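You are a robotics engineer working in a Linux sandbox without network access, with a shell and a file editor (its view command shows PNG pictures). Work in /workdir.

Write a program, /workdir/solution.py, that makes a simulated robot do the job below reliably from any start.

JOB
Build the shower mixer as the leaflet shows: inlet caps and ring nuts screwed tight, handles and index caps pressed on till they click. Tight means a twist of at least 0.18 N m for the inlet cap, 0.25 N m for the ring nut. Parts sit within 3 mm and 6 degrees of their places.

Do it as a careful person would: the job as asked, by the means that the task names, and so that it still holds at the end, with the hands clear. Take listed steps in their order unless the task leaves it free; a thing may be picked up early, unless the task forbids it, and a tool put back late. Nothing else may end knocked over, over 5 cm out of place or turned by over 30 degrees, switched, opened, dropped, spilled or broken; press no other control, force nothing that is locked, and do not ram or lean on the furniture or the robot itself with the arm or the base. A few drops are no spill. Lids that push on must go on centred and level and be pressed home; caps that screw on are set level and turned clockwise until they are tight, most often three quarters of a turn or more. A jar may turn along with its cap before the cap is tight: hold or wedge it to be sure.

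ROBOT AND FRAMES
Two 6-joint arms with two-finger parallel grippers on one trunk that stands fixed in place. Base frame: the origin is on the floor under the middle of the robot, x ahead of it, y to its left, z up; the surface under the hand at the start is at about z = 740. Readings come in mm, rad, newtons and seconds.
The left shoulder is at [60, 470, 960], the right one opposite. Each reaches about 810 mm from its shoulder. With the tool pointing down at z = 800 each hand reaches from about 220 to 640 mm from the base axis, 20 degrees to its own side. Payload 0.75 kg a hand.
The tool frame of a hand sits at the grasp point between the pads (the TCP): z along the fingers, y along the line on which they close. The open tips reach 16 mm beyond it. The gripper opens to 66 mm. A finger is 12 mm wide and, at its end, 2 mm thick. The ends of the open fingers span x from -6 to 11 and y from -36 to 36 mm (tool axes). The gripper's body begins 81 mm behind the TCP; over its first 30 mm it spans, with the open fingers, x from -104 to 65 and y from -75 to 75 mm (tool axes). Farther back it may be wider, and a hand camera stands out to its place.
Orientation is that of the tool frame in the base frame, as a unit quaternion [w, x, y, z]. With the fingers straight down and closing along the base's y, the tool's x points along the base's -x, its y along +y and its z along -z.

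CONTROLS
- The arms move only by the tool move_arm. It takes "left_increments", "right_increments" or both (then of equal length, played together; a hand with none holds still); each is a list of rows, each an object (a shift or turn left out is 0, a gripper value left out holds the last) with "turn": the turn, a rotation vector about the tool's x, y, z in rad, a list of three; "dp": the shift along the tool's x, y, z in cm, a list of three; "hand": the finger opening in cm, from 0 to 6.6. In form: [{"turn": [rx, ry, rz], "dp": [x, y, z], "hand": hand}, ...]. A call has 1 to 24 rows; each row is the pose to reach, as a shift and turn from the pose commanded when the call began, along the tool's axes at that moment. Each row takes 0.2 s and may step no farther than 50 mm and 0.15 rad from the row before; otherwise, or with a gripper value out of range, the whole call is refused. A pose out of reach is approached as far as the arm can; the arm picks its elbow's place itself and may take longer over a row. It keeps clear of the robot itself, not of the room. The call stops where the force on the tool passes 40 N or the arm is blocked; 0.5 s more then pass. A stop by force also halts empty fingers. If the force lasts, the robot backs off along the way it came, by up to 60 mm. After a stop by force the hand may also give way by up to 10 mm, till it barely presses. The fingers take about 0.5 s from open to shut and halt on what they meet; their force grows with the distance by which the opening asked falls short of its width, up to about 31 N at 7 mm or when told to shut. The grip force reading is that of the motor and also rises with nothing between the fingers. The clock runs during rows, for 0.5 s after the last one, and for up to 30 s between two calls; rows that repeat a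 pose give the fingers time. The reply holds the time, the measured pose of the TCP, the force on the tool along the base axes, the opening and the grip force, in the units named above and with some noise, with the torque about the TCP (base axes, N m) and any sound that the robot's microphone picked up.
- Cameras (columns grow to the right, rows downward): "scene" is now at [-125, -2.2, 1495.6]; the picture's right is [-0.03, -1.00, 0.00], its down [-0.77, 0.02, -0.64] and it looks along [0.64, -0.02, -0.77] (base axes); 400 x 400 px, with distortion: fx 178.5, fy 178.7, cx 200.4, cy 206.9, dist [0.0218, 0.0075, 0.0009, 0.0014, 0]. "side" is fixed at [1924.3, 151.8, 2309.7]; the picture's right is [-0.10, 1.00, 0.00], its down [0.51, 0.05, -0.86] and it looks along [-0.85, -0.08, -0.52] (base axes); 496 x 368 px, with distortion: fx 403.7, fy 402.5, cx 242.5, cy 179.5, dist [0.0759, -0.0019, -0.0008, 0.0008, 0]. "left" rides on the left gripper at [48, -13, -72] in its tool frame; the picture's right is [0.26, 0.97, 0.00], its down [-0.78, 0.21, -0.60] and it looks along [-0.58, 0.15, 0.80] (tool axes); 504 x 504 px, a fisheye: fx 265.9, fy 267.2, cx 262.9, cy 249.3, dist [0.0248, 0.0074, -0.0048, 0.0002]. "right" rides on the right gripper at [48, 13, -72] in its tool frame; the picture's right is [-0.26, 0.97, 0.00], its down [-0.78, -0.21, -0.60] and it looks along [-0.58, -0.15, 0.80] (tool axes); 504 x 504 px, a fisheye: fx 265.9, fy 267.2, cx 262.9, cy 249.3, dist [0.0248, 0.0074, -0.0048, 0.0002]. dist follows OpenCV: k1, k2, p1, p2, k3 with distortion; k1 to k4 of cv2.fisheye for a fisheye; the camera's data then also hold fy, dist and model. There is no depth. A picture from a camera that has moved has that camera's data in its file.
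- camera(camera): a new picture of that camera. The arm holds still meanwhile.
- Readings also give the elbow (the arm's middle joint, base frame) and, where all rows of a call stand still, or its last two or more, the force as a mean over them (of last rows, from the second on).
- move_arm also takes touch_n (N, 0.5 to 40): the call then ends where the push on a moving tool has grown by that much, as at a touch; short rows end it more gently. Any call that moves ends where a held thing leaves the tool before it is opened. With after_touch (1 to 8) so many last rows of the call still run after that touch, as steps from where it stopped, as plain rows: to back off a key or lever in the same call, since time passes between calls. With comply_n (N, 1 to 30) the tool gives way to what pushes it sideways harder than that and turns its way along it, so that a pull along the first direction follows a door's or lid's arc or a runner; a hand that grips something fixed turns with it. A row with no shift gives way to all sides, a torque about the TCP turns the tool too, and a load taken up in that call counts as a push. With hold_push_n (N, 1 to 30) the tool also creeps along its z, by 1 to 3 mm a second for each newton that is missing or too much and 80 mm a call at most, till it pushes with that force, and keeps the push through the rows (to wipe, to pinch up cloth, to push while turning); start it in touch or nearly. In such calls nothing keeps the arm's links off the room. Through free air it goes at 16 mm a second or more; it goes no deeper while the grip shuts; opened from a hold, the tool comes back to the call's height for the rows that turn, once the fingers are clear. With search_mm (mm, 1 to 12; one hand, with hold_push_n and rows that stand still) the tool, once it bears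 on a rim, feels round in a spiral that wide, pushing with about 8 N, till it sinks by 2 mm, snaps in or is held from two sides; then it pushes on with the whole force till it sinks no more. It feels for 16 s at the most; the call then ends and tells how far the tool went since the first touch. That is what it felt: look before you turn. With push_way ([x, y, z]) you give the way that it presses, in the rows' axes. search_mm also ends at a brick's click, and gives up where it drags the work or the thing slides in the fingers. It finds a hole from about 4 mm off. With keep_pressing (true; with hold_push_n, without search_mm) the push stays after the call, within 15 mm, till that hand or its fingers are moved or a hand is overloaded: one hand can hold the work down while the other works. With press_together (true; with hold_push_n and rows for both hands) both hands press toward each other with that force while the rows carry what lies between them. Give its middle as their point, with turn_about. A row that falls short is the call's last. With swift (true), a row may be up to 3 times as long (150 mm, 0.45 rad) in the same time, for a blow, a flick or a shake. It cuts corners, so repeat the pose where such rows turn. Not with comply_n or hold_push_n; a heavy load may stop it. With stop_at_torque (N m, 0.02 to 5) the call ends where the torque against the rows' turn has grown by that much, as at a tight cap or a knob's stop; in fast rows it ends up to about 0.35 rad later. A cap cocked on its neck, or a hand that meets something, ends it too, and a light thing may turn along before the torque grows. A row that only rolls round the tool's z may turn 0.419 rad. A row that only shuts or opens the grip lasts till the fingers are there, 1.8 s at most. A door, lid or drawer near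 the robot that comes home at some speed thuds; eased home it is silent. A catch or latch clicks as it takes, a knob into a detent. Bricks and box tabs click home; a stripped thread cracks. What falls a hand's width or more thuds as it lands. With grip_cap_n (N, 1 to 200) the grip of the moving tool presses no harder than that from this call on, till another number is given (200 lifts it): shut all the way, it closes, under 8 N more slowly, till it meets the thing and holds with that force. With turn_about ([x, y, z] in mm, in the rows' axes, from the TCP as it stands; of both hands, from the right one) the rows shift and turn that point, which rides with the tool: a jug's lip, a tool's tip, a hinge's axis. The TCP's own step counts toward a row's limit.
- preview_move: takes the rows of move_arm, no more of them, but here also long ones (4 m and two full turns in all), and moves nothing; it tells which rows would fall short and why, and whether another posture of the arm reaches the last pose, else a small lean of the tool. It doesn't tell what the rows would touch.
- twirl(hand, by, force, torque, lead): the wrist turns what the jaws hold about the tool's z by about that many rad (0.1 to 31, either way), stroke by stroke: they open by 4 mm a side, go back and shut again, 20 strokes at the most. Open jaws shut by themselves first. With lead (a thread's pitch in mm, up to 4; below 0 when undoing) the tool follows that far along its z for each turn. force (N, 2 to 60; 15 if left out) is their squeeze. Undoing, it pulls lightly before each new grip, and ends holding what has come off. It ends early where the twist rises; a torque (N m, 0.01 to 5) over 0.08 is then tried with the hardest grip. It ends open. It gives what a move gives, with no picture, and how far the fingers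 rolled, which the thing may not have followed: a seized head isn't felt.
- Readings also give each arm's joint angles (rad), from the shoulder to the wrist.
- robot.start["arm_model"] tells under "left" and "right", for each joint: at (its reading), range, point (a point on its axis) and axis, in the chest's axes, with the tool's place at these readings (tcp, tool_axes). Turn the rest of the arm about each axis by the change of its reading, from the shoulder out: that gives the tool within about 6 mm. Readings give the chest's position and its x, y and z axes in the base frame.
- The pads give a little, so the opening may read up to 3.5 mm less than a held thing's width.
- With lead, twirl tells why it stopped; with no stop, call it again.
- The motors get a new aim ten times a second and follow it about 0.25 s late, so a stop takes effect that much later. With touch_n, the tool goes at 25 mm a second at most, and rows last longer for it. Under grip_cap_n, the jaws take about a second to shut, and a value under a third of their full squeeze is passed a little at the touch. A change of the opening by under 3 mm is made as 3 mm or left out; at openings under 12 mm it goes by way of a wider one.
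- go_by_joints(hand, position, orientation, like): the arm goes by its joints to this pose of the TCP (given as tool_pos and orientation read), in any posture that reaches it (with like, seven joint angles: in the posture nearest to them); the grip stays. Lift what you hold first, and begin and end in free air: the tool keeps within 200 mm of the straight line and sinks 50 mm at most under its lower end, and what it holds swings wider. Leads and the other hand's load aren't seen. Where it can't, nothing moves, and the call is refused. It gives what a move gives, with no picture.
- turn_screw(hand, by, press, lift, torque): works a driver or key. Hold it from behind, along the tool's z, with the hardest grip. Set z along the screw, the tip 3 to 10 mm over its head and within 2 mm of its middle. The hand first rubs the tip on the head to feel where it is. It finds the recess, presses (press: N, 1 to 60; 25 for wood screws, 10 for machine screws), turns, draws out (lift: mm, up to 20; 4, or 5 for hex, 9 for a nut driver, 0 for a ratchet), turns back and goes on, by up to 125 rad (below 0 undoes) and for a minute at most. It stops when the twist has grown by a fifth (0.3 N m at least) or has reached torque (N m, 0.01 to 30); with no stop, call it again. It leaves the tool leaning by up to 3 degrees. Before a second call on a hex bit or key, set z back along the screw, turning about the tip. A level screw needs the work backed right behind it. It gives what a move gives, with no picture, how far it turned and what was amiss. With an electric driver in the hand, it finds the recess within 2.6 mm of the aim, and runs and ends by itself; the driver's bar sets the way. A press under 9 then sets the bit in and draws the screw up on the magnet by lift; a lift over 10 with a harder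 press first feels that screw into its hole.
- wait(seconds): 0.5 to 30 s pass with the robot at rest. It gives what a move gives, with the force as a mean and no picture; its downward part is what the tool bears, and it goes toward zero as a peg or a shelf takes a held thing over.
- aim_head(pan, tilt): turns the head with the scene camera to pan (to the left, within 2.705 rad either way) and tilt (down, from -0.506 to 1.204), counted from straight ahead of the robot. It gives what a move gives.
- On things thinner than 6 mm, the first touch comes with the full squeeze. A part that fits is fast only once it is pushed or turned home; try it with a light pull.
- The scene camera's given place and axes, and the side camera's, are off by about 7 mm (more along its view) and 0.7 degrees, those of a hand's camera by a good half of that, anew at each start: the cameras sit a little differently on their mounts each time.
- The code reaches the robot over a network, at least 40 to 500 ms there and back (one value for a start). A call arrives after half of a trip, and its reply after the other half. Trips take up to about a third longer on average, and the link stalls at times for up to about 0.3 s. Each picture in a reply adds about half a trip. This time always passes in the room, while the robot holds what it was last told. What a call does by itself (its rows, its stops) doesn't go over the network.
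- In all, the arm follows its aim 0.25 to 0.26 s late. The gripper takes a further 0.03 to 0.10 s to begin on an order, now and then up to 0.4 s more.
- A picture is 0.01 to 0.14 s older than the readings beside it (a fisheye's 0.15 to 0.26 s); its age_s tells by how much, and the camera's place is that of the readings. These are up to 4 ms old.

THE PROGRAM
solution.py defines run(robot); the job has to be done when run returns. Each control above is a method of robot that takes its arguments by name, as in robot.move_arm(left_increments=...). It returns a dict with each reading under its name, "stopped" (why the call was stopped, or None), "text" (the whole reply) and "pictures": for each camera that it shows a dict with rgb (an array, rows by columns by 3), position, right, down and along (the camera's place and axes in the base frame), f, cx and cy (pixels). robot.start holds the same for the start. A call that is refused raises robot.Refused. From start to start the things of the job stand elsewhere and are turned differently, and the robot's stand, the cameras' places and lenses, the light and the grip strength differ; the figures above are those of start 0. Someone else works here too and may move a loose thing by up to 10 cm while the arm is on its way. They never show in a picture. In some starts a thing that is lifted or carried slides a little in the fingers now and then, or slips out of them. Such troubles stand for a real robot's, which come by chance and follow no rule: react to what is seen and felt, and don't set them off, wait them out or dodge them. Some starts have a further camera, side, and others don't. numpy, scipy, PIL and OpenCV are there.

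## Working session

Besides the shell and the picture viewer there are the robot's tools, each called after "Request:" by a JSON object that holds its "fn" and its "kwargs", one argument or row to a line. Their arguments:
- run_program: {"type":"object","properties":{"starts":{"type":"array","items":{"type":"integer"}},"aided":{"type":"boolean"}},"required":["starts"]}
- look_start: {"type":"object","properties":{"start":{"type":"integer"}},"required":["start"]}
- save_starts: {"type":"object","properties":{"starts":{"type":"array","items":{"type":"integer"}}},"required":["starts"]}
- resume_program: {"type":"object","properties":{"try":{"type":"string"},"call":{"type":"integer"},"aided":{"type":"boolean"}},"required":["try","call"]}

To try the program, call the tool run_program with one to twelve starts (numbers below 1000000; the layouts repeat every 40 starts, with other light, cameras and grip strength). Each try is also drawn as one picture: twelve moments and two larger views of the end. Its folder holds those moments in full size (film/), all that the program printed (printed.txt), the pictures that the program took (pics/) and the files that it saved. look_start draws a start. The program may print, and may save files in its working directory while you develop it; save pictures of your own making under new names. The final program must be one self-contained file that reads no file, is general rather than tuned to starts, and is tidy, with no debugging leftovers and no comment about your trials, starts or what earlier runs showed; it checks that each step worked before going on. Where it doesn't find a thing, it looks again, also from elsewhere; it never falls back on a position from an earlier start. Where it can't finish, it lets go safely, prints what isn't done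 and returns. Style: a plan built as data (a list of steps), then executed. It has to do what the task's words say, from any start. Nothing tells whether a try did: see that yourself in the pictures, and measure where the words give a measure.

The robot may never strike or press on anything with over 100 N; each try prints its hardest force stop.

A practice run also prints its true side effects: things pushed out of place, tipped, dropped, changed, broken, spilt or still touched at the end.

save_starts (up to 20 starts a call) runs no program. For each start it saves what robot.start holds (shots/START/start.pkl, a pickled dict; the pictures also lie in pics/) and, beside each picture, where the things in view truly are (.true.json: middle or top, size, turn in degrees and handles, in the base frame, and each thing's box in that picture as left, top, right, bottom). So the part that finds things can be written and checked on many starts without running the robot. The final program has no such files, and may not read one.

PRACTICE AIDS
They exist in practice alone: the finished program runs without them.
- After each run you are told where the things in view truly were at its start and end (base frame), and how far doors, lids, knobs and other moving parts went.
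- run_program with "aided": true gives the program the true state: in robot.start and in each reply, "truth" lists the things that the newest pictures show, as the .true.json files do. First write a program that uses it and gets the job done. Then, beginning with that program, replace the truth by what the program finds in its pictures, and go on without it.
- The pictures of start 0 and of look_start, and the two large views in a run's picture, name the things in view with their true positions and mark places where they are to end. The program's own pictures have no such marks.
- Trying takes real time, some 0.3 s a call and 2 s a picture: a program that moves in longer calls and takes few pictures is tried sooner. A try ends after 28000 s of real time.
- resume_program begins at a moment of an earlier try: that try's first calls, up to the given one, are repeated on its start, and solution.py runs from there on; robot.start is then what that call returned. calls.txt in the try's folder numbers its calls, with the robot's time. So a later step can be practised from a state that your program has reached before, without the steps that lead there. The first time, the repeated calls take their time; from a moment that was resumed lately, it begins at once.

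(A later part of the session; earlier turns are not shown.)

```bash
cd /workdir && cat src/g_job.py
```

```text
# ---------------------------------------------------------------- the job

WORK_SPOT = np.array([303.0, 8.0, TABLE])
SPARE_SPOTS = {"left": np.array([320.0, 240.0, TABLE]), "right": np.array([315.0, -215.0, TABLE])}
LOOKOUTS = [(540, 300, 0.1), (690, 290, 0.4), (600, 450, 0.2), (570, 120, 0.2), (360, 270, 0), (350, 50, 0)]
TRAVEL = TABLE + 125
Seat = namedtuple("Seat", "evidence height")


def carrying(held, foot, heading, lean=(0, 0, 0)):
    """The tool's pose that holds a part with its foot at a point, upright but for a lean."""
    R = rot(EZ * heading) @ DOWN
    R = rot(lean) @ turn_between(R @ held[:3, 2], EZ) @ R
    return pose(R, foot - R @ held[:3, 3])


def heading_for(arm, name, held, foot, yaw):
    """The tool's heading for standing a held part at a point. The plate has to lie along a yaw; with a
    round part the hand swings aside as far as it must for the wrist to stay well bent."""
    heading = arm.bearing(foot)
    if name == PLATE:
        return heading + wrap(2 * (yaw - yaw_of(carrying(held, foot, heading) @ held))) / 2
    for swing in -arm.way * np.arange(0, 1.35, 0.1):
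        q = arm.joints_for(carrying(held, foot, heading + swing))
        if q is not None and q[4] > 0.33 and abs(q[3]) < 1.4:
            break
    return heading + swing


class Job:
    """What is known of the mixer and its parts, and the skills that build it.

    Each arm keeps its own idea of where the body stands, as its own camera shows it."""

    def __init__(self, robot):
        self.arms = {side: Arm(robot, side) for side in ("left", "right")}
        self.body = {}
        self.built = []
        self.parts = {side: [] for side in self.arms}
        self.surveyed = set()
        self.landmarks = []
        self.load = None
        self.delivered = False
        self.after_mishap = False

    @property
    def assembly(self):
        shape = BODY
        for step in self.built:
            shape = shape.joined(KINDS[step.part].shape, np.array([*step.at, JOINS[step.part].home]))
        return shape

    @property
    def top(self):
        return max([TOWER_TOP] + [JOINS[step.part].home + KINDS[step.part].height for step in self.built])

    # getting about

    def hanging(self, arm):
        """How far the fingertips, or what they hold, reach below the tool's point."""
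        return 18.0 if self.load is None else max(18.0, -(arm.tool[:3, :3] @ self.load[1][:3, 3])[2] + 5)

    def rise(self, arm, height=TRAVEL, step=25.0):
        """Straight up till everything in the hand is above a height."""
        up = height + self.hanging(arm) - arm.tool[2, 3]
        if up > 4:
            arm.go(moved(arm.tool, EZ * min(up, 12)), moved(arm.tool, EZ * up), step=step)
        arm.resync()

    def travel(self, arm, goal, hand=None):
        """Up, across and down to a pose; near goals are approached directly."""
        if norm((goal - arm.tool)[:2, 3]) < 25:
            return arm.go(goal, hand=hand)
        level = TRAVEL + self.hanging(arm)
        corners = [moved(T, EZ * (level - T[2, 3])) for T in (arm.tool, goal) if T[2, 3] < level]
        arm.go(*corners, goal, hand=hand, step=35)

    def park(self, arm):
        self.travel(arm, pose(DOWN, (300, arm.way * 340, 960)), OPEN)

    def take_turn(self, side):
        """The arm of this side, with the other one out of its way."""
        for arm in self.arms.values():
            arm.resync()
            if arm.side != side and norm(arm.tool[:3, 3] - (300, arm.way * 340, 960)) > 40:
                self.park(arm)
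        return self.arms[side]

    # the body

    def find_body(self, arm):
        """Look for the bare body from one place after another."""
        for x, y, heading in ((380, 110, -0.6), (470, 130, -0.5), (400, 30, -0.9), (310, 90, -0.9), (430, 220, -0.2)):
            self.travel(arm, pose(rot(EZ * arm.way * heading) @ DOWN, (x, arm.way * y, 930)), OPEN)
            view = arm.look()
            fit = search_body(view) if arm.white is not None or arm.find_fingers(view) else None
            if fit:
                return upright(view.pose @ fit.pose)
        raise Trouble("the mixer body is nowhere to be seen")

    def calibrate(self, arm, body):
        """Look at the bare body from several sides to learn how far the arm's readings are off."""
        arm.forget_body(body)
        good = 0
        for swing, back, lean in [(0, 130, 0), (1.1, 120, 0), (0.3, 100, 0.35), (-1.1, 120, 0.1), (-0.3, 90, 0)] * 3:
            p = np.r_[body[:2, 3], TABLE + 35]
            near = arm.stretch(arm.over(p, 0, back, math.inf)) < 590
            self.travel(arm, arm.over(p, swing * (1 if near else 0.6), back, 575, lean))
            view = arm.look()
            fit = search_body(view)
            if fit is None:
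                body = self.find_body(arm)
                continue
            if arm.calibrate(view, fit) > 40:
                arm.forget_body(view.pose @ fit.pose)
            else:
                good += 1
            body = upright(view.pose @ fit.pose)
            if good == 5:
                log(arm.side, 'cal', fit.support, body[:3, 3], np.degrees(arm.state[:6]))  # DEV
                self.body[arm.side] = body
                return body
        raise Trouble(f"the {arm.side} hand's pictures of the body do not agree")

    def drag_body(self, arm, body, x):
        """Pull the body toward the work spot by the wall of the tower at x; returns its new pose."""
        top = apply(body, (x, 0, TOWER_TOP))
        grasp, wall = arm.over(top, 0, 0, 570), 14.6 if x < 0 else 13.6
        wall = min((wall * way * grasp[:3, 1] for way in (-1, 1)),
                   key=lambda w: abs(np.cross(top + w - body[:3, 3], WORK_SPOT - body[:3, 3])[2]))
        inward = grasp[:3, 0] * [1, 1, 0] * 4.5 * math.hypot(*grasp[:2, 2])
        grasp = pose(grasp[:3, :3], top + wall - EZ * 9 - inward) @ pose(None, -TIPS)
        self.travel(arm, moved(grasp, EZ * 40), 22)
        view = arm.look()
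        fit = follow_body(view, BODY, body)
        shift = apply(view.pose @ fit.pose, (x, 0, TOWER_TOP)) - top
        log('   drag shift', shift, fit.support)  # DEV
        if fit.support > 0.4 and norm(shift) < 15:
            grasp = moved(grasp, shift)
            arm.go(moved(grasp, EZ * 14))
            arm.settle(moved(grasp, EZ * 14), 1.2, 2, tries=8)
            arm.push(grasp, step=6)
            log('   drag down', between(arm.tool, grasp)[:3], arm.force)  # DEV
            if between(arm.tool, grasp)[2] > -6:
                arm.shut()
                log('   drag gap', arm.gap)  # DEV
                way = (WORK_SPOT - body[:3, 3]) * [1, 1, 0]
                if arm.gap < 12:
                    arm.push(*(moved(grasp, way * [k, k * k, 0] + unit(way) * 24) for k in (0.5, 1)), step=12)
            arm.release(18)
            self.rise(arm, TABLE + 80, 8)
        self.travel(arm, arm.over(WORK_SPOT + EZ * 35, 0, 130, 575), OPEN)
        view = arm.look()
        fit = search_body(view)
        return upright(view.pose @ fit.pose) if fit else self.find_body(arm)

    def draw_near(self, step, attempt):
        """Bring the body to where both hands can work on it straight from above."""
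        arm = self.take_turn("left")
        body = self.find_body(arm)
        if body[1, 3] < -10:
            arm = self.take_turn("right")
            body = self.find_body(arm)
        body = self.calibrate(arm, body)
        for _ in range(4):
            log('body at', body[:3, 3], truth_of('mixer body'))  # DEV
            if norm((WORK_SPOT - body[:3, 3])[:2]) < 24:
                break
            x = min((-TOWER_X, TOWER_X), key=lambda x: norm(apply(body, (x, 0, 0)) - arm.shoulder))
            body = self.drag_body(arm, body, x)
        if norm((WORK_SPOT - body[:3, 3])[:2]) > 40:
            raise Trouble("the mixer body does not come within reach")
        for side in sorted(self.arms, key=lambda side: side != arm.side):
            other = self.take_turn(side)
            self.calibrate(other, body if other is arm else self.find_body(other))

    def track_body(self, arm, view):
        """Bring this arm's idea of the body's pose up to date; tells whether the picture shows it."""
        shape, body = self.assembly, self.body[arm.side]
        fit = follow_body(view, shape, body)
        log('      body fit', fit.support, fit.count, between(body, view.pose @ fit.pose)[[0, 1, 2, 5]] * [1, 1, 1, 57]); show('body', shape, fit)  # DEV
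        if fit.support > 0.27:
            self.body[arm.side] = upright(view.pose @ fit.pose, (0, 0, 50))
        return fit.support > 0.27

    def regain_body(self, arm):
        """Look from farther off for a body that is no longer where it was."""
        body = self.body[arm.side]
        for swing in (0, 0.6, -0.6):
            self.travel(arm, arm.over(body[:3, 3] + EZ * 35, swing, 170, 575))
            view = arm.look()
            fit = best_fit(refits(view, self.assembly, body, np.arange(-90, 91, 60.0), 0.6))
            if fit and fit.support > 0.33:
                self.body[arm.side] = upright(view.pose @ fit.pose)
                return
        raise Trouble("the mixer body is nowhere to be seen")

    # finding and taking parts

    def survey(self, arm):
        """Note the loose parts that the hand's camera shows."""
        view = arm.look()
        wanted = {step.part for step in PLAN[1:] if step not in self.built and KINDS[step.part].side == arm.side}
        seen = [s for s in spot_parts(view, sorted(wanted), self.after_mishap)
                if (np.abs(apply(inv(self.body[arm.side]), s.pose[:3, 3])[:2]) > (92, 70)).any()]
        log('      sees', *(f"{s.name} {s.score:.2f} {s.pose[:2, 3].round()}" for s in seen if s.score > 0.05))  # DEV
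        self.parts[arm.side] = apart(seen + [s._replace(score=0.85 * s.score) for s in self.parts[arm.side]])
        self.landmarks += [s.pose[:3, 3] for s in seen if s.score > 0.2 and s.name != STRAINER]
        return view, seen

    def forget(self, arm, at, within):
        self.parts[arm.side] = [s for s in self.parts[arm.side] if norm(s.pose[:3, 3] - at) > within]

    def plausible(self, sighting):
        """Parts stand among the others or on the way to the body; elsewhere the hand could meet furniture."""
        at = sighting.pose[:3, 3]
        return sighting.score > 0.02 and (norm(at - WORK_SPOT) < 260 or any(norm(at - p) < 150 for p in self.landmarks))

    def look_out(self, arm, x, y, lean):
        self.travel(arm, arm.over(np.array([x, arm.way * y, TABLE]), 0, 170, 540, lean), OPEN)
        self.survey(arm)

    def examine(self, arm, sighting):
        """A close look at a sighted part: the picture and the part as it shows there, or None. Glare can
        hide a part, so one that was sighted plainly is looked for from other sides too."""
        name, at = sighting.name, sighting.pose[:3, 3]
        for swing in (0, 0.9, -0.9) if sighting.score > 0.15 else (0,):
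            goal = arm.over(at + EZ * KINDS[name].height, swing, 80 if name == PLATE else 55, lean=0.15)
            if arm.joints_for(goal) is None:
                continue
            self.travel(arm, moved(goal, EZ * max(0, TRAY + 90 - goal[2, 3])), OPEN)
            self.forget(arm, at, 20)
            view, seen = self.survey(arm)
            for s in seen:
                if s.name == name and norm(s.pose[:3, 3] - at) < 30 and s.score > 0.06:
                    return view, s
        self.parts[arm.side] = [s for s in self.parts[arm.side] if s.name != name or norm(s.pose[:3, 3] - at) > 30]
        return None

    def locate(self, arm, name):
        """Find a part of this kind and hover over it: the picture and the sighting."""
        if arm.side not in self.surveyed:
            self.surveyed.add(arm.side)
            for spot in LOOKOUTS[:2]:
                self.look_out(arm, *spot)
        for spot in LOOKOUTS + [None]:
            for _ in range(2):
                likely = [s for s in self.parts[arm.side] if s.name == name and self.plausible(s)]
                found = self.examine(arm, likely[0]) if likely else None
                if found:
                    return found
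            if spot:
                self.look_out(arm, *spot)
        raise Trouble(f"no {name} is to be seen")

    def plan_grasp(self, arm, name, part, attempt, by_web):
        """The tool's pose and opening for taking a part: clear of its neighbours, leaning where the reach asks."""
        kind = KINDS[name]
        point = apply(part, (0, 0, kind.hold + 1.5 * by_web))
        if name == PLATE:
            swing = wrap(2 * (yaw_of(part) + by_web * math.pi / 2 - arm.bearing(point))) / 2
            lean = -math.asin(part[:3, 2] @ direction(arm.bearing(point) + swing)) / 2
            R = arm.over(point, swing, 0, 575 if by_web else math.inf, lean)[:3, :3]
            R = turn_between(direction(yaw_of(part)), part[:3, 0]) @ R
            return pose(R, point) @ pose(None, -TIPS), 53 if by_web else OPEN
        gap = min(OPEN, max(kind.width + 15, 2 * kind.radius + 8))
        others = [s for s in self.parts[arm.side] if norm(s.pose[:3, 3] - part[:3, 3]) > 15 and s.score > 0.02]
        reach = REACH if arm.stretch(arm.over(point, 0, 0, math.inf, 0.4)) < REACH else 575
        options = []
        for swing in np.arange(-1.2, 1.3, 0.2):
            T = arm.over(point, swing, 0, reach, 0.12 if arm.side == "left" else 0.28) @ pose(None, -TIPS)
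            T = moved(T, EZ * 4.7 * abs(T[2, 0]))
            if arm.joints_for(T) is not None:
                crowding = max(0, 7 - finger_clearance(T, gap, others))
                options.append((crowding + abs(swing - (0, 0.8, -0.8)[attempt % 3]) + 10 * (1 + T[2, 2]), T))
        if not options:
            raise Trouble(f"the {name} is out of reach")
        return min(options, key=lambda pair: pair[0])[1], gap

    def grasp(self, arm, name, view, part, attempt=0, by_web=False):
        """Take the part that this picture shows near a pose, lift it and check that it is held."""
        kind = KINDS[name]
        prior = loose([4, 4, 2.5], [0.003, 0.003, 0.04 if name == PLATE else 0.001])
        fit = view.fit(kind.shape, inv(view.pose) @ part, prior, (2, 1.5, 1, 1))
        part = levelled(view.pose @ fit.pose)
        log('   part fit', fit.support, part[:3, 3]); show(name, kind.shape, fit)  # DEV
        grasp, gap = self.plan_grasp(arm, name, part, attempt, by_web)
        above = EZ * (kind.height - kind.hold + 12)
        arm.go(moved(grasp, above + EZ * 12), moved(grasp, above), step=15, hand=gap)
        view = arm.look()
        prior = np.linalg.inv(np.linalg.inv(fit.info + prior) + np.linalg.inv(loose([1.5, 1.5, 0.5], 0.003)))
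        fit = view.fit(kind.shape, inv(view.pose) @ part, prior, (5, 3, 2, 1.5, 1, 1))
        log('   part fit', fit.support, (view.pose @ fit.pose - part)[:3, 3], 'lean', math.acos(-grasp[2, 2]), 'swing', wrap(yaw_of(grasp) - math.pi - arm.bearing(grasp[:3, 3]))); show(name, kind.shape, fit)  # DEV
        if fit.support < 0.3:
< truncated lines 297-307 >
...f between(arm.tool, grasp)[2] < -6:
            raise Trouble(f"the fingers do not get down beside the {name}")
        arm.settle(grasp, 1.2, 1.0, 0.025, spin, tries=10)
        held = inv(arm.tool) @ part
        held[1, 3] = 0
        arm.shut()
        self.forget(arm, part[:3, 3], 20)
        log('   gap', arm.gap)  # DEV
        if not least < arm.gap < most:
            raise Trouble(f"the fingers did not close on the {name}")
        self.load = name, held, arm.gap
        self.rise(arm, step=20)
        self.check_hold(arm)

    def check_hold(self, arm, margin=0.0):
        """A picture of the part in the hand, and whether it plainly shows how the part sits there now.
        The part counts as having slid only if that explains the picture better by a margin."""
        name, held, gap = self.load
        if arm.gap < gap - 8:
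            self.load = None
            raise Trouble(f"the {name} has slipped out of the fingers")
        view, shape = arm.look(), KINDS[name].shape
        known = view.fit(shape, inv(arm.mount) @ held, loose(0.1, 0.002), (1,))
        fit = fit_held(view, arm.mount, name, held)
        log('      held fit', fit.support, known.support, twist(inv(held) @ arm.mount @ fit.pose) * [1, 1, 1, 57, 57, 57], arm.gap)  # DEV
        if fit.support > max(0.33, known.support + margin):
            self.load = name, arm.mount @ fit.pose, gap
        view.in_front = [(shape, inv(arm.mount) @ self.load[1])]
        show(name, shape, fit._replace(pose=view.in_front[0][1]))  # DEV
        return view, fit.support > 0.33

    def set_down(self, arm):
        """Stand the part in the hand on a free spot of the table and let go of it."""
        name, held, _ = self.load
        spot = SPARE_SPOTS[arm.side]
        heading = heading_for(arm, name, held, spot, math.pi / 2)
        self.travel(arm, carrying(held, spot + EZ * 15, heading))
        self.lower(arm, lambda z: carrying(held, spot + EZ * z, heading), spot, 5, -1)
        self.parts[arm.side].insert(0, Sighting(1.0, name, upright(arm.tool @ held)))
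        self.delivered = False
        self.let_go(arm)

    def let_go(self, arm):
        name, held, gap = self.load
        self.load = None
        arm.release(gap + 14)
        self.rise(arm, (arm.tool @ held)[2, 3] + KINDS[name].height + 8, 8)

    def fetch(self, arm, name, attempt):
        """Take a part from wherever it stands. The plate is too far off to be held across its width
        at once: it is first brought near by the web between its holes."""
        self.after_mishap = attempt > 0
        view, sighting = self.locate(arm, name)
        if name == PLATE and (norm(sighting.pose[:3, 3] - SPARE_SPOTS[arm.side]) > 60 or sighting.pose[2, 2] < 0.998):
            self.grasp(arm, name, view, sighting.pose, by_web=True)
            self.set_down(arm)
            view, sighting = self.locate(arm, name)
        self.grasp(arm, name, view, sighting.pose, attempt)

    # putting parts on

    def lower(self, arm, at, origin, z, goal):
        """Let the held part down in stages, through the poses at(z), till it is at the goal or stays
        behind; heights count from origin. Returns the height that it got to."""
        while True:
            z = max(z - 6, goal - 6)
            arm.push(at(z), turn=0.05)
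            reached = (arm.tool @ self.load[1])[2, 3] - origin[2]
            log('      lower', z, (arm.tool @ self.load[1])[:3, 3] - origin, arm.force)  # DEV
            if reached < goal + 1 or reached > z + 6 or z <= goal - 6:
                return reached

    def aim_at(self, arm, step, z):
        """The point at a height over a step's place, and the heading of the tool that brings the part there."""
        body = self.body[arm.side]
        seat = apply(body, (*step.at, JOINS[step.part].rest))
        return apply(body, (*step.at, z)), heading_for(arm, step.part, self.load[1], seat, yaw_of(body))

    def line_up(self, arm, step):
        """Bring the held part over its place. It is looked at against the bare table on the way, and
        then together with the body from two heights."""
        rim = JOINS[step.part].rim
        for aside in ((70, 125), (20, 160)):
            porch = self.body[arm.side][:3, 3] + (aside[0], arm.way * aside[1], TRAVEL - TABLE)
            self.travel(arm, carrying(self.load[1], porch, self.aim_at(arm, step, rim)[1]))
            if self.check_hold(arm)[1]:
                break
        else:
            raise Trouble(f"the {step.part} does not sit in the fingers as it should")
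        self.delivered = True
        for z in (max(rim + 16, self.top + 8), rim + 8):
            for _ in range(3):
                self.travel(arm, carrying(self.load[1], *self.aim_at(arm, step, z)))
                before = self.body[arm.side]
                if not self.track_body(arm, self.check_hold(arm, 0.15)[0]):
                    self.regain_body(arm)
                elif norm(apply(before, (*step.at, 0)) - apply(self.body[arm.side], (*step.at, 0))) < 8:
                    break
            else:
                raise Trouble("the mixer body does not show clearly")

    def mate(self, arm, step, attempt):
        """Set the part on tilted, slide it till its low edge catches, right it and let it down.
        Tells whether it went on."""
        join, held = JOINS[step.part], self.load[1]
        rim, heading = self.aim_at(arm, step, join.rim)
        low = -direction(heading)
        if step.part == PLATE:
            low = np.cross(EZ, low)
            low *= np.sign(low @ (arm.shoulder - rim))
        axis = np.cross(EZ, low)
        aim, slide = rim + axis * (0, 0, 1, -1, 0)[attempt], join.slide * (1 + 0.15 * attempt)

        def at(z, along=0.0, tilt=0.0):
            return carrying(held, aim + EZ * z + low * along, heading, axis * tilt)

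        start = at(join.radius * join.tilt + 2.5, -slide, join.tilt)
        arm.go(moved(start, EZ * 5), step=3)
        arm.go(start, step=2.5)
        arm.settle(start, 0.9, 1.5, 0.02, 0.008 if step.part == PLATE else 0.08, held[:3, 3])
        arm.push(at(-2.5, -slide, join.tilt), at(-6, slide, join.tilt), step=1.3)
        log('   mate', (arm.tool @ held)[:3, 3] - rim, arm.force, 'q34', arm.q[3:5] * 100, 'swing', wrap(heading - arm.bearing(rim)))  # DEV
        arm.push(at(-8, np.sign(slide)), step=1.5, turn=0.025)
        depth, rest = (arm.tool @ held)[2, 3] - rim[2], join.rest - join.rim
        log('   mate', (arm.tool @ held)[:3, 3] - rim, arm.force)  # DEV
        if rest + 1 < depth < -1:
            depth = self.lower(arm, at, rim, -8, rest)
        if depth < max(rest + 1.5, rest / 2):
            return True
        peek(arm, step)  # DEV
        arm.push(at(10), step=4)
        return False

    def view_seat(self, arm, step, swing):
        """Look at a step's place from one side, and fit its part there at any height."""
        kind, join = KINDS[step.part], JOINS[step.part]
        for _ in range(2):
            point = apply(self.body[arm.side], (*step.at, max(self.top, join.rim + kind.height) + 10))
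            self.travel(arm, arm.over(point, swing, 16, 570 if swing else REACH, 0.15), OPEN)
            view = arm.look()
            view.in_front = [(kind.shape, inv(view.pose) @ self.body[arm.side] @ flat_pose(*step.at, join.rest))]
            if self.track_body(arm, view):
                break
            self.regain_body(arm)
        body = inv(view.pose) @ self.body[arm.side]
        view.in_front = [(self.assembly, body)] if step.part != PLATE else []
        prior = loose([0.5, 0.5, 3], [0.01, 0.01, 0.003])
        fits = [view.fit(kind.shape, body @ flat_pose(*step.at, z), prior, (3, 2, 1.2, 1))
                for z in np.arange(join.home, join.rim + 3, 3)]
        fit = max(fits, key=lambda f: f.support * math.sqrt(f.count))
        at = (inv(body) @ fit.pose)[:3, 3]
        evidence = fit.support + 0.3 * colour_gain(view, self.body[arm.side], self.assembly, step.part, at)
        log('   height', at[2], evidence, fit.count, [round(f.support, 2) for f in fits], relation(step)); show(step.part, kind.shape, fit)  # DEV
        return Seat(evidence, at[2])

    def inspect(self, arm, step, most):
        """How a step's part sits on its place, or None if it is not there. Unless it plainly sits no
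        higher than this, it is looked at from other sides too."""
        seats = []
        for swing in (0, 0.8, -0.8):
            seats.append(self.view_seat(arm, step, swing))
            if seats[-1].evidence > 0.45 and seats[-1].height <= most:
                return seats[-1]
        best = max(seats, key=lambda seat: seat.evidence)
        return best if best.evidence > 0.4 else None

    def confirm(self, arm, step, most):
        seat = self.inspect(arm, step, most)
        if seat is None:
            raise Trouble(f"the {step.part} does not sit on its place")
        if seat.height > most:
            raise Trouble(f"the {step.part} sits too high")

    def retake(self, arm, step, height):
        """Take a part that sits high or askew on its place back into the hand."""
        kind = KINDS[step.part]
        part = self.body[arm.side] @ flat_pose(*step.at, height)
        grasp, gap = self.plan_grasp(arm, step.part, part, 0, False)
        above = EZ * (kind.height - kind.hold + 16)
        self.travel(arm, moved(grasp, above), gap + 6)
        self.close_on(arm, step.part, part, grasp, above)

    def put_on(self, step, attempt):
        """Fetch a part and put it on its place, unless it is there already; returns its arm."""
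        arm, join = self.take_turn(KINDS[step.part].side), JOINS[step.part]
        if self.delivered:
            seat = self.inspect(arm, step, join.rest + 4)
            if seat and seat.height <= join.rest + 4:
                return arm
            self.delivered = False
            self.retake(arm, step, seat.height if seat else join.rest + 1)
        else:
            self.fetch(arm, step.part, attempt)
        arm.clicked = False
        for again in range(5):
            self.line_up(arm, step)
            if self.mate(arm, step, again):
                self.let_go(arm)
                self.confirm(arm, step, join.rest + 4)
                return arm
        raise Trouble(f"the {step.part} does not go on")

    def screw_on(self, step, attempt):
        """Put a part on its thread and turn it clockwise, stroke by stroke, till it stops. It is then
        pulled tight in further grips, in each of which the fingers slip round it."""
        arm, kind, join = self.put_on(step, attempt), KINDS[step.part], JOINS[step.part]
        wrench = Wrench(arm, step.part, apply(self.body[arm.side], (*step.at, join.home + 4.5)))
        wrench.come_down()
        twists, free = [], True
        for _ in range(16):
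            if free:
                free = wrench.stroke()
                continue
            twists.append(wrench.strain())
            peek(arm, step)  # DEV
            if twists[-1] < 0.17:
                twists, free = [], True
            elif len(twists) > (1 if max(twists) > join.twist + 0.1 else 3):
                break
        log('   twists', *twists)  # DEV
        self.rise(arm, TABLE + max(join.home + kind.height, self.top) + 10, 8)
        if max(twists, default=0) < join.twist + 0.03:
            raise Trouble(f"the {step.part} does not get tight")
        self.confirm(arm, step, join.home + 2.5)

    def press_on(self, step, attempt):
        """Put a part on and press it firmly with the shut fingertips till it has clicked."""
        arm, kind, join = self.put_on(step, attempt), KINDS[step.part], JOINS[step.part]
        touch = arm.over(apply(self.body[arm.side], (*step.at, join.rest + kind.height))) @ pose(None, -TIPS)
        arm.go(moved(touch, EZ * 12), hand=0)
        arm.go(moved(touch, EZ * 4), step=4)
        arm.settle(moved(touch, EZ * 4), 1.2, 2)
        drift = np.zeros(3)
        for depth in range(8, 50, 4):
            path = arm.route([moved(touch, drift - EZ * depth)], 8, 0.1)
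            pressed = path is not None and arm.follow(path[:1] + path[-1:])
            drift += 0.6 * between(arm.tool, touch)[:3] * [1, 1, 0]
            log('      press', depth, between(touch, arm.tool)[:3], arm.force, arm.clicked)  # DEV
            if not pressed or arm.force[2] > (24 if arm.clicked else 34):
                break
        arm.push(moved(touch, EZ * 15), step=8)
        arm.resync()
        if not arm.clicked:
            raise Trouble(f"the {step.part} does not click")
        self.confirm(arm, step, join.home + 2.5)

    def recover(self):
        """Free the hands after a mishap: stand down what is held, open and rise."""
        for arm in self.arms.values():
            if self.load and KINDS[self.load[0]].side == arm.side:
                if arm.gap > 5:
                    self.rise(arm)
                    self.set_down(arm)
                self.load = None
            if arm.tool[2, 3] < TRAVEL:
                arm.release(arm.gap + 14)
            self.rise(arm, step=12)


# ---------------------------------------------------------------- the plan

Step = namedtuple("Step", "skill part at")
NECKS, HOT, COLD = [(0, -NECK_Y), (0, NECK_Y)], (-TOWER_X, 0), (TOWER_X, 0)
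PLAN = [
    Step(Job.draw_near, "mixer body", None),
    *(Step(Job.put_on, STRAINER, at) for at in NECKS),
    *(Step(Job.screw_on, "inlet cap", at) for at in NECKS),
    Step(Job.put_on, "red cartridge", HOT),
    Step(Job.put_on, "blue cartridge", COLD),
    *(Step(Job.screw_on, "ring nut", at) for at in (HOT, COLD)),
    *(Step(Job.put_on, "chrome sleeve", at) for at in (HOT, COLD)),
    Step(Job.put_on, PLATE, (0, 0)),
    Step(Job.press_on, "red handle", HOT),
    Step(Job.press_on, "blue handle", COLD),
    Step(Job.press_on, "red index cap", HOT),
    Step(Job.press_on, "blue index cap", COLD),
]


def carry_out(job, step, mishaps):
    """Try a step a few times; tells whether it got done."""
    job.delivered = False
    for attempt in range(6):
        try:
            step.skill(job, step, attempt)
            return True
        except mishaps as trouble:
            print(f"{step.part}: {trouble}")
            log('TROUBLE', trouble, relation(step))  # DEV
        try:
            job.recover()
        except mishaps as trouble:
            print(f"while freeing the hands: {trouble}")
            log('TROUBLE in recover', trouble)  # DEV
    return False


def run(robot):
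    job, mishaps = Job(robot), (Trouble, robot.Refused)
    left = list(PLAN)
    job, left = dev_begin(job, left)  # DEV
    while left and carry_out(job, left[0], mishaps):
        step = left.pop(0)
        if step.at:
            job.built.append(step)
        dev_step(job, step, left)  # DEV
    for arm in job.arms.values():
        try:
            job.park(arm)
        except mishaps as trouble:
            print(f"while clearing the hands: {trouble}")
    print("Not done: " + ", ".join(step.part for step in left) if left else "The mixer is built.")
```

```bash
cd /workdir && sed -n 292,312p src/g_job.py; cat src/e_arm.py
```

```text
        view = arm.look()
        prior = np.linalg.inv(np.linalg.inv(fit.info + prior) + np.linalg.inv(loose([1.5, 1.5, 0.5], 0.003)))
        fit = view.fit(kind.shape, inv(view.pose) @ part, prior, (5, 3, 2, 1.5, 1, 1))
        log('   part fit', fit.support, (view.pose @ fit.pose - part)[:3, 3], 'lean', math.acos(-grasp[2, 2]), 'swing', wrap(yaw_of(grasp) - math.pi - arm.bearing(grasp[:3, 3]))); show(name, kind.shape, fit)  # DEV
        if fit.support < 0.3:
            raise Trouble(f"the {name} is no longer where it was")
        now = levelled(view.pose @ fit.pose)
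        self.close_on(arm, name, now, now @ inv(part) @ grasp, above, (36, 48) if by_web else None)

    def close_on(self, arm, name, part, grasp, above, gaps=None):
        """Come down from above a grasp pose, shut the fingers on a part and lift it."""
        least, most = gaps or KINDS[name].width + np.array([-3.5, 2])
        spin = 0.02 if name == PLATE else 0.08
        arm.settle(moved(grasp, above), 1.5 if name == PLATE else 2.5, 4, 0.03, spin, tries=6)
        arm.push(moved(grasp, EZ * 1.5), step=6)
        if between(arm.tool, grasp)[2] < -6:
            raise Trouble(f"the fingers do not get down beside the {name}")
        arm.settle(grasp, 1.2, 1.0, 0.025, spin, tries=10)
        held = inv(arm.tool) @ part
        held[1, 3] = 0
        arm.shut()


# ---------------------------------------------------------------- arms

JOINTS = [0, 1, 3, 4, 5, 6]
UNROLLED = np.array([1, 1, 1, 1, 1, 0])
DOWN = np.diag([-1.0, 1.0, -1.0])
OPEN = 66.0
REACH = 550.0
TIPS = np.array([3.1, 0.0, 16.0])


class Trouble(Exception):
    """Something did not go as it should; the message says what."""


class Chain:
    """The kinematics of one arm as its motors read."""

    def __init__(self, start, side):
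        model = start["arm_model"][side]
        chest = pose(nearest_rotation(np.array(start["chest axes"]).T), start["chest position"])
        self.rest = np.array(model["at"])[JOINTS]
        self.low, self.high = (np.array(model["range"])[JOINTS] + [0.04, -0.04]).T
        self.points = apply(chest, np.array(model["point"])[JOINTS])
        self.axes = unit(np.array(model["axis"])[JOINTS] @ chest[:3, :3].T)
        self.tool = chest @ pose(nearest_rotation(np.array(model["tool_axes"]).T), model["tcp"])

    def forward(self, q):
        """The tool's pose, and its shift and turn along the base axes for each joint."""
        T, axes, points = np.eye(4), [], []
        for axis, point, angle in zip(self.axes, self.points, q - self.rest):
            axes.append(T[:3, :3] @ axis)
            points.append(apply(T, point))
            R = rot(axis * angle)
            T = T @ pose(R, point - R @ point)
        T = T @ self.tool
        return T, np.vstack([np.cross(axes, T[:3, 3] - points).T, np.array(axes).T])

    def solve(self, goal, q):
        """The joint angles near q that reach a pose, or None."""
        weight = np.repeat([1, 200], 3)
        for _ in range(50):
            T, J = self.forward(q)
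            miss, J = between(T, goal) * weight, J * weight[:, None]
            if np.abs(miss).max() < 0.01:
                return q
            step = np.linalg.solve(J.T @ J + 4 * np.eye(6), J.T @ miss)
            q = q + step * min(1, 0.3 / np.abs(step).max())
            q = np.r_[np.clip(q, self.low, self.high)[:5], wrap(q[5])]
        return None


def between(a, b):
    """The shift and turn from pose a to pose b along the base axes."""
    return np.r_[b[:3, 3] - a[:3, 3], rotvec(b[:3, :3] @ a[:3, :3].T)]


class Arm:
    """One arm with its hand and camera.

    The motors' readings are off by an angle at each joint. A Kalman filter learns these angles, the
    height and lean of the arm's mount and the body's place from pictures of the body; all poses
    that go in and out are true ones. Friction makes each joint trail its aim, which is made up for."""

    def __init__(self, robot, side):
        self.robot, self.side = robot, side
        self.way = 1 if side == "left" else -1
        self.chain = Chain(robot.start, side)
        self.shoulder = self.chain.points[1]
        self.state = np.zeros(12)
        self.doubt = np.diag(np.array([.01, .025, .025, .06, .035, .06, 3, .004, .004, 100, 100, 1]) ** 2)
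        self.trail = np.array([[-2, -42, -11, -2, -4, -2], [2, -4, 3, 2, 3, 2]]) / 1000
        self.heading = np.ones(6, int)
        self.clicked, self.adrift = False, True
        self.take(robot.start)
        self.aim = self.q.copy()
        self.commanded = self.chain.forward(self.aim)[0]
        self.mount = inv(self.commanded) @ View(robot.start["pictures"][side]).given
        self.white = None

    # readings

    def take(self, reply):
        self.stopped = reply.get("stopped")
        self.clicked |= bool(re.search("heard:.*(snap|click)", reply.get("text", "")))
        self.gap = reply[self.side + "_finger_gap"]
        self.force = np.array(reply[self.side + "_force"], float)
        self.moment = np.array(reply[self.side + "_moment"], float)
        q = np.array(reply[self.side + "_joint angles"])[JOINTS]
        read = pose(quat_matrix(reply[self.side + "_orientation"]), reply[self.side + "_tool_pos"])
        T, J = self.chain.forward(q)
        weight = np.repeat([0.08, 0.001], 3) ** -2.0
        self.q = q + np.linalg.solve(J.T * weight @ J + np.eye(6) / 0.0007 ** 2, J.T * weight @ between(T, read))

    @staticmethod
    def footing(state):
        return pose(None, (400, 0, TABLE + state[6])) @ pose(rot([*state[7:9], 0])) @ pose(None, (-400, 0, -TABLE))

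    def place(self, q, state=None):
        state = self.state if state is None else state
        return self.footing(state) @ self.chain.forward(q + state[:6])[0]

    @property
    def tool(self):
        return self.place(self.q)

    def joints_for(self, T, near=None):
        offsets = self.state[:6]
        q = self.chain.solve(inv(self.footing(self.state)) @ T, (self.q if near is None else near) + offsets)
        if q is None or (q - offsets < self.chain.low - 0.03).any() or (q - offsets > self.chain.high + 0.03).any():
            return None
        return q - offsets

    def bearing(self, p):
        return math.atan2(p[1] - self.shoulder[1], p[0] - self.shoulder[0])

    def stretch(self, T):
        """How far the wrist is from the shoulder with the tool at this pose."""
        return norm(apply(T, (0, 0, -200)) - self.shoulder)

    def over(self, p, swing=0.0, back=0.0, reach=REACH, lean=0.0):
        """The tool pointing at a point from this far back, swung round from the arm's own bearing and
        leaning about its closing axis no more than its reach asks for."""
        upright = pose(rot(EZ * (self.bearing(p) + swing)) @ DOWN, p)
        for angle in np.arange(lean, 1.0, 0.02):
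            T = upright @ pose(rot(-EY * angle * np.sign(math.cos(swing)))) @ pose(None, -EZ * back)
            if self.stretch(T) < reach:
                break
        return T

    # motion

    def play(self, aims, hand=None, **options):
        """One call of move_arm through these joint aims; hand is one opening or one for each aim."""
        back = inv(self.commanded)
        poses = [self.chain.forward(q)[0] for q in aims]
        rows = [{"dp": (d[:3] / 10).tolist(), "turn": d[3:].tolist()} for d in (twist(back @ T) for T in poses)]
        if hand is not None:
            for row, gap in zip(rows, np.broadcast_to(hand, len(rows))):
                row["hand"] = float(np.clip(gap, 0, OPEN)) / 10
        return self.send(rows, aims[-1], **options)

    def send(self, rows, aim, **options):
        self.take(self.robot.move_arm(**{self.side + "_increments": rows}, **options))
        self.adrift |= bool(self.stopped)
        self.aim = (self.q if self.stopped else aim).copy()
        self.commanded = self.chain.forward(self.aim)[0]
        return not self.stopped

    def roll_to(self, angle):
        """Turn the last joint alone to an angle."""
        while abs(angle - self.aim[5]) > 0.01:
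            by = np.clip(angle - self.aim[5], -2.9, 2.9)
            n = math.ceil(abs(by) / 0.4)
            self.heading[5] = by > 0
            if not self.send([{"turn": [0, 0, -by * (k + 1) / n]} for k in range(n)], self.aim + by * (1 - UNROLLED)):
                raise Trouble(f"the {self.side} wrist was stopped: {self.stopped}")

    def resync(self):
        """At first and after a stop the commanded pose is not known; a move by joints, in free air, sets it."""
        if not self.adrift:
            return
        aim = self.q + self.trail.mean(0)
        T = self.chain.forward(aim)[0]
        quaternion = Rotation.from_matrix(T[:3, :3]).as_quat()[[3, 0, 1, 2]]
        with suppress(self.robot.Refused):
            self.take(self.robot.go_by_joints(hand=self.side, position=T[:3, 3].tolist(),
                                              orientation=quaternion.tolist(), like=np.insert(aim, 2, 0).tolist()))
            self.aim, self.commanded, self.adrift = aim, T, bool(self.stopped)

    def ahead(self, q, change):
        """The aim that brings the joints to q when they come there by this change."""
        self.heading = np.where(np.abs(change) > 2e-4, change > 0, self.heading).astype(int)
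        return q + self.trail[self.heading, range(6)]

    def route(self, goals, step, turn):
        """Joint angles along straight lines through the goals, or None where they are out of reach."""
        path = [self.q]
        for goal in goals:
            start, end = path[-1], self.joints_for(goal, path[-1])
            if end is None:
                return None
            T = self.place(start * UNROLLED)
            d = between(T, self.place(end * UNROLLED))
            n = max(1, math.ceil(max(norm(d[:3]) / step, (norm(d[3:]) + abs(end[5] - start[5])) / turn)))
            for k in np.arange(1, n + 1) / n:
                q = self.joints_for(pose(rot(d[3:] * k) @ T[:3, :3], T[:3, 3] + d[:3] * k), path[-1] * UNROLLED)
                if q is None:
                    return None
                path.append(np.r_[q[:5], start[5] + k * (end[5] - start[5])])
        return path

    def follow(self, path, hand=None, rest=2, **options):
        """Go along a path of joint angles; tells whether its end was reached without a stop."""
        aims = [self.aim]
        for a, b in zip(path, path[1:]):
            aim = self.ahead(b, b - a)
            d = between(self.chain.forward(aims[-1])[0], self.chain.forward(aim)[0])
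            n = math.ceil(max(norm(d[:3]) / 45, norm(d[3:]) / 0.14, 1e-6))
            aims += list(np.linspace(aims[-1], aim, n + 1)[1:])
        aims = aims[1:] + aims[-1:] * rest
        calls = np.array_split(aims, math.ceil(len(aims) / 22))
        return all(self.play(rows, hand, **options) for rows in calls)

    def push(self, *goals, step=3.0, turn=0.12, hand=None):
        """Move through the goals in straight lines; the tool may bear on something."""
        path = self.route(goals, step, turn)
        if path is None:
            raise Trouble(f"the {self.side} arm cannot reach {goals[-1][:3, 3].round()}")
        if not self.follow(path, hand):
            raise Trouble(f"the {self.side} arm was stopped: {self.stopped}")
        return path

    def go(self, *goals, step=25.0, hand=None):
        """Move through free air."""
        path = self.push(*goals, step=step, hand=hand)
        self.learn_trail(path[max(len(path) - 3, 0)])

    def learn_trail(self, before):
        """Learn how far the joints trail from those that have just come from these angles."""
        for j in np.flatnonzero((self.q - before) * (2 * self.heading - 1) > 0.003):
            way = self.heading[j]
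            news = np.clip(self.aim[j] - self.q[j] - self.trail[way, j], -0.01, 0.01)
            self.trail[:, j] += news * np.where([way == 0, way == 1], 0.35, 0.15)
        self.trail += np.outer([-0.5, 0.5], np.maximum(0.002 - (self.trail[1] - self.trail[0]), 0))

    def settle(self, goal, across=0.9, along=1.2, tilt=0.02, spin=0.06, point=(0, 0, 16), tries=12):
        """Creep till a point of the tool is where the goal pose has it; returns what is left over."""
        stuck = np.zeros(6)
        scale = np.array([across, across, along, tilt, tilt, spin])
        for left in range(tries, -1, -1):
            T, J = self.chain.forward(self.q + self.state[:6])
            J[:3] += np.cross(J[3:].T, T[:3, :3] @ point).T
            miss = between(self.tool @ pose(None, point), goal @ pose(None, point))
            worst = max(norm(miss[:2]) / across, abs(miss[2]) / along, norm(miss[3:5]) / tilt, abs(miss[5]) / spin)
            if worst < 1 + 0.1 * max(0, tries - left - 4) or not left:
                log('      settle', tries - left, miss[:3], miss[3:] * 1000)  # DEV
                return miss
            A, b = J / scale[:, None], miss / scale
            step = self.fewest_joints(A, b)
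            before, way = self.q, (step > 0).astype(int)
            turned = (way != self.heading) & (step != 0)
            stuck[turned] = 0
            aim = np.where(turned, self.q + 0.75 * self.trail[way, range(6)] + 0.25 * self.trail[1 - way, range(6)],
                           self.aim) + step + np.sign(step) * stuck
            self.heading = np.where(step != 0, way, self.heading)
            if not self.play([(self.aim + aim) / 2, aim]):
                raise Trouble(f"the {self.side} arm was stopped: {self.stopped}")
            stuck = np.where(np.abs(self.q - before) < 0.3 * np.abs(step), stuck + 0.001, 0)

    @staticmethod
    def fewest_joints(A, b):
        """The joint step that best makes up a miss, given that each joint that moves adds scatter."""
        best = (np.inf, None)
        for code in range(1, 64):
            used = [j for j in range(6) if code >> j & 1]
            step = np.zeros(6)
            step[used] = np.linalg.solve(A[:, used].T @ A[:, used], A[:, used].T @ b)
            cost = ((b - A @ step) ** 2).sum() + (A[:, used] ** 2).sum() * 0.0012 ** 2
            best = min(best, (cost, step), key=lambda pair: pair[0])
        return best[1]

    def shut(self):
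        self.play([self.aim] * 4, 0)

    def release(self, gap):
        """Stop pushing or pulling, then open the fingers."""
        easy = self.q + self.trail.mean(0)
        self.play(list(np.linspace(self.aim, easy, 4)[1:]))
        self.play([self.aim] * 2, gap)

    # camera

    def look(self):
        """A picture with the fingers masked and the camera's true pose."""
        view = View(self.robot.camera(camera=self.side)["pictures"][self.side], self.white)
        view.q, view.gap = self.q, self.gap
        view.pose = self.tool @ self.mount
        view.bare = view.blind.copy()
        view.blind |= finger_mask(view, self.mount, self.gap)
        return view

    def find_fingers(self, view):
        """Learn how the camera sits on the hand from where the open fingers show."""
        masked, view.blind = view.blind, view.bare
        fit = view.fit(finger_shape(view.gap, self.mount[:3, 3]), inv(self.mount), loose(5, 0.007),
                       (12, 10, 8, 6, 4, 3, 2, 1.2, 0.8))
        view.blind = masked
        if fit.support < 0.6:
            return False
        self.mount, self.white = inv(fit.pose), view.white
        view.pose = self.place(view.q) @ self.mount
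        view.blind = view.bare | finger_mask(view, self.mount, view.gap)
        return True

    def body_seen(self, q, state):
        return inv(self.place(q, state) @ self.mount) @ flat_pose(*state[9:11], TABLE, state[11])

    def forget_body(self, T):
        self.state[9:] = *T[:2, 3], yaw_of(T)
        self.doubt[9:], self.doubt[:, 9:] = 0, 0
        self.doubt[9:, 9:] = np.diag([50.0, 50.0, 0.5]) ** 2

    def calibrate(self, view, fit):
        """One update of the filter from a fit of the body; returns how surprising it was."""
        noise = np.linalg.inv(fit.info + loose(20, 0.2)) + np.linalg.inv(loose(0.25, 0.0015))
        state, tiny = self.state, np.r_[[1e-5] * 6, 1e-2, 1e-5, 1e-5, 1e-2, 1e-2, 1e-5]
        for _ in range(3):
            miss = twist(inv(fit.pose) @ self.body_seen(view.q, state))
            misses = np.array([twist(inv(fit.pose) @ self.body_seen(view.q, state + d)) for d in np.diag(tiny)])
            H = (misses - miss).T / tiny
            spread = np.linalg.inv(H @ self.doubt @ H.T + noise)
            news = H @ (state - self.state) - miss
            state = self.state + self.doubt @ H.T @ spread @ news
        surprise = float(news @ spread @ news)
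        if surprise < 40:
            self.state, self.doubt = state, self.doubt - self.doubt @ H.T @ spread @ H @ self.doubt
            view.pose = self.place(view.q) @ self.mount
        return surprise


class Wrench:
    """A hand that turns a threaded part about the upright axis through a point at its fingertips."""

    def __init__(self, arm, name, point):
        self.arm, self.name, self.point = arm, name, point
        self.kind, self.heading, self.zero = KINDS[name], arm.bearing(point), 0.0
        self.zero = self.joints(0.0)[5]

    def at(self, wrist, z=0.0):
        """The tool's pose on the axis for an angle of the last joint."""
        return pose(rot(EZ * (self.heading + wrist - self.zero)) @ DOWN, self.point + EZ * z) @ pose(None, -TIPS)

    def joints(self, wrist, z=0.0):
        q = self.arm.joints_for(self.at(wrist, z))
        if q is None:
            raise Trouble(f"the {self.name} cannot be reached from straight above")
        return q

    def come_down(self):
        above = self.at(self.zero, self.kind.height + 8)
        self.arm.go(above, hand=self.kind.width + 16)
        self.arm.settle(above, 2.5, 4, tries=5)

    def grip(self, wrist):
        arm = self.arm
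        arm.push(self.at(arm.q[5]), step=5)
        arm.roll_to(wrist + 0.05)
        arm.push(self.at(wrist))
        arm.settle(self.at(wrist))
        arm.shut()
        log('   regrip', arm.gap)  # DEV
        self.centred()

    def ungrip(self):
        self.arm.play([self.arm.aim] * 2, self.kind.width + 16)

    def centred(self):
        """Learn where the axis is from the shut fingers; tells whether the part is still well between them."""
        if abs(self.arm.gap - self.kind.width + 1) > 3:
            raise Trouble(f"the fingers do not hold the {self.name}")
        tool = self.arm.tool
        along, across = (apply(tool, TIPS) - self.point) @ tool[:3, :2]
        self.point = self.point + 0.4 * across * tool[:3, 1] * [1, 1, 0]
        log('         drift', along, across, self.arm.q[5], self.arm.moment[2], self.arm.gap, self.arm.force)  # DEV
        return abs(along) < 4.5

    def turn(self, start, by, pace, **options):
        """Turn clockwise; tells whether that went without a stop and left the grip sound."""
        wrists = np.linspace(start, start - by, math.ceil(by / pace) + 1)
        through = self.arm.follow([self.joints(wrist, -1.5) for wrist in wrists], **options)
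        return self.centred() and through

    def stroke(self):
        """Grip, turn as far as the wrist goes and let go; tells whether the part turned freely."""
        self.grip(2.8)
        free = all(self.turn(start, 0.875, 0.13, rest=0, stop_at_torque=0.12) and self.arm.moment[2] < 0.2
                   for start in 2.8 - 0.875 * np.arange(6))
        self.ungrip()
        return free

    def strain(self):
        """Grip, turn a little and slowly and let go; returns the greatest twist felt."""
        self.grip(self.zero + 0.2)
        felt = []
        for start in self.zero + 0.2 - 0.075 * np.arange(7):
            sound = self.turn(start, 0.075, 0.02)
            felt.append(self.arm.moment[2])
            if not sound:
                break
        self.ungrip()
        return max(felt)
```

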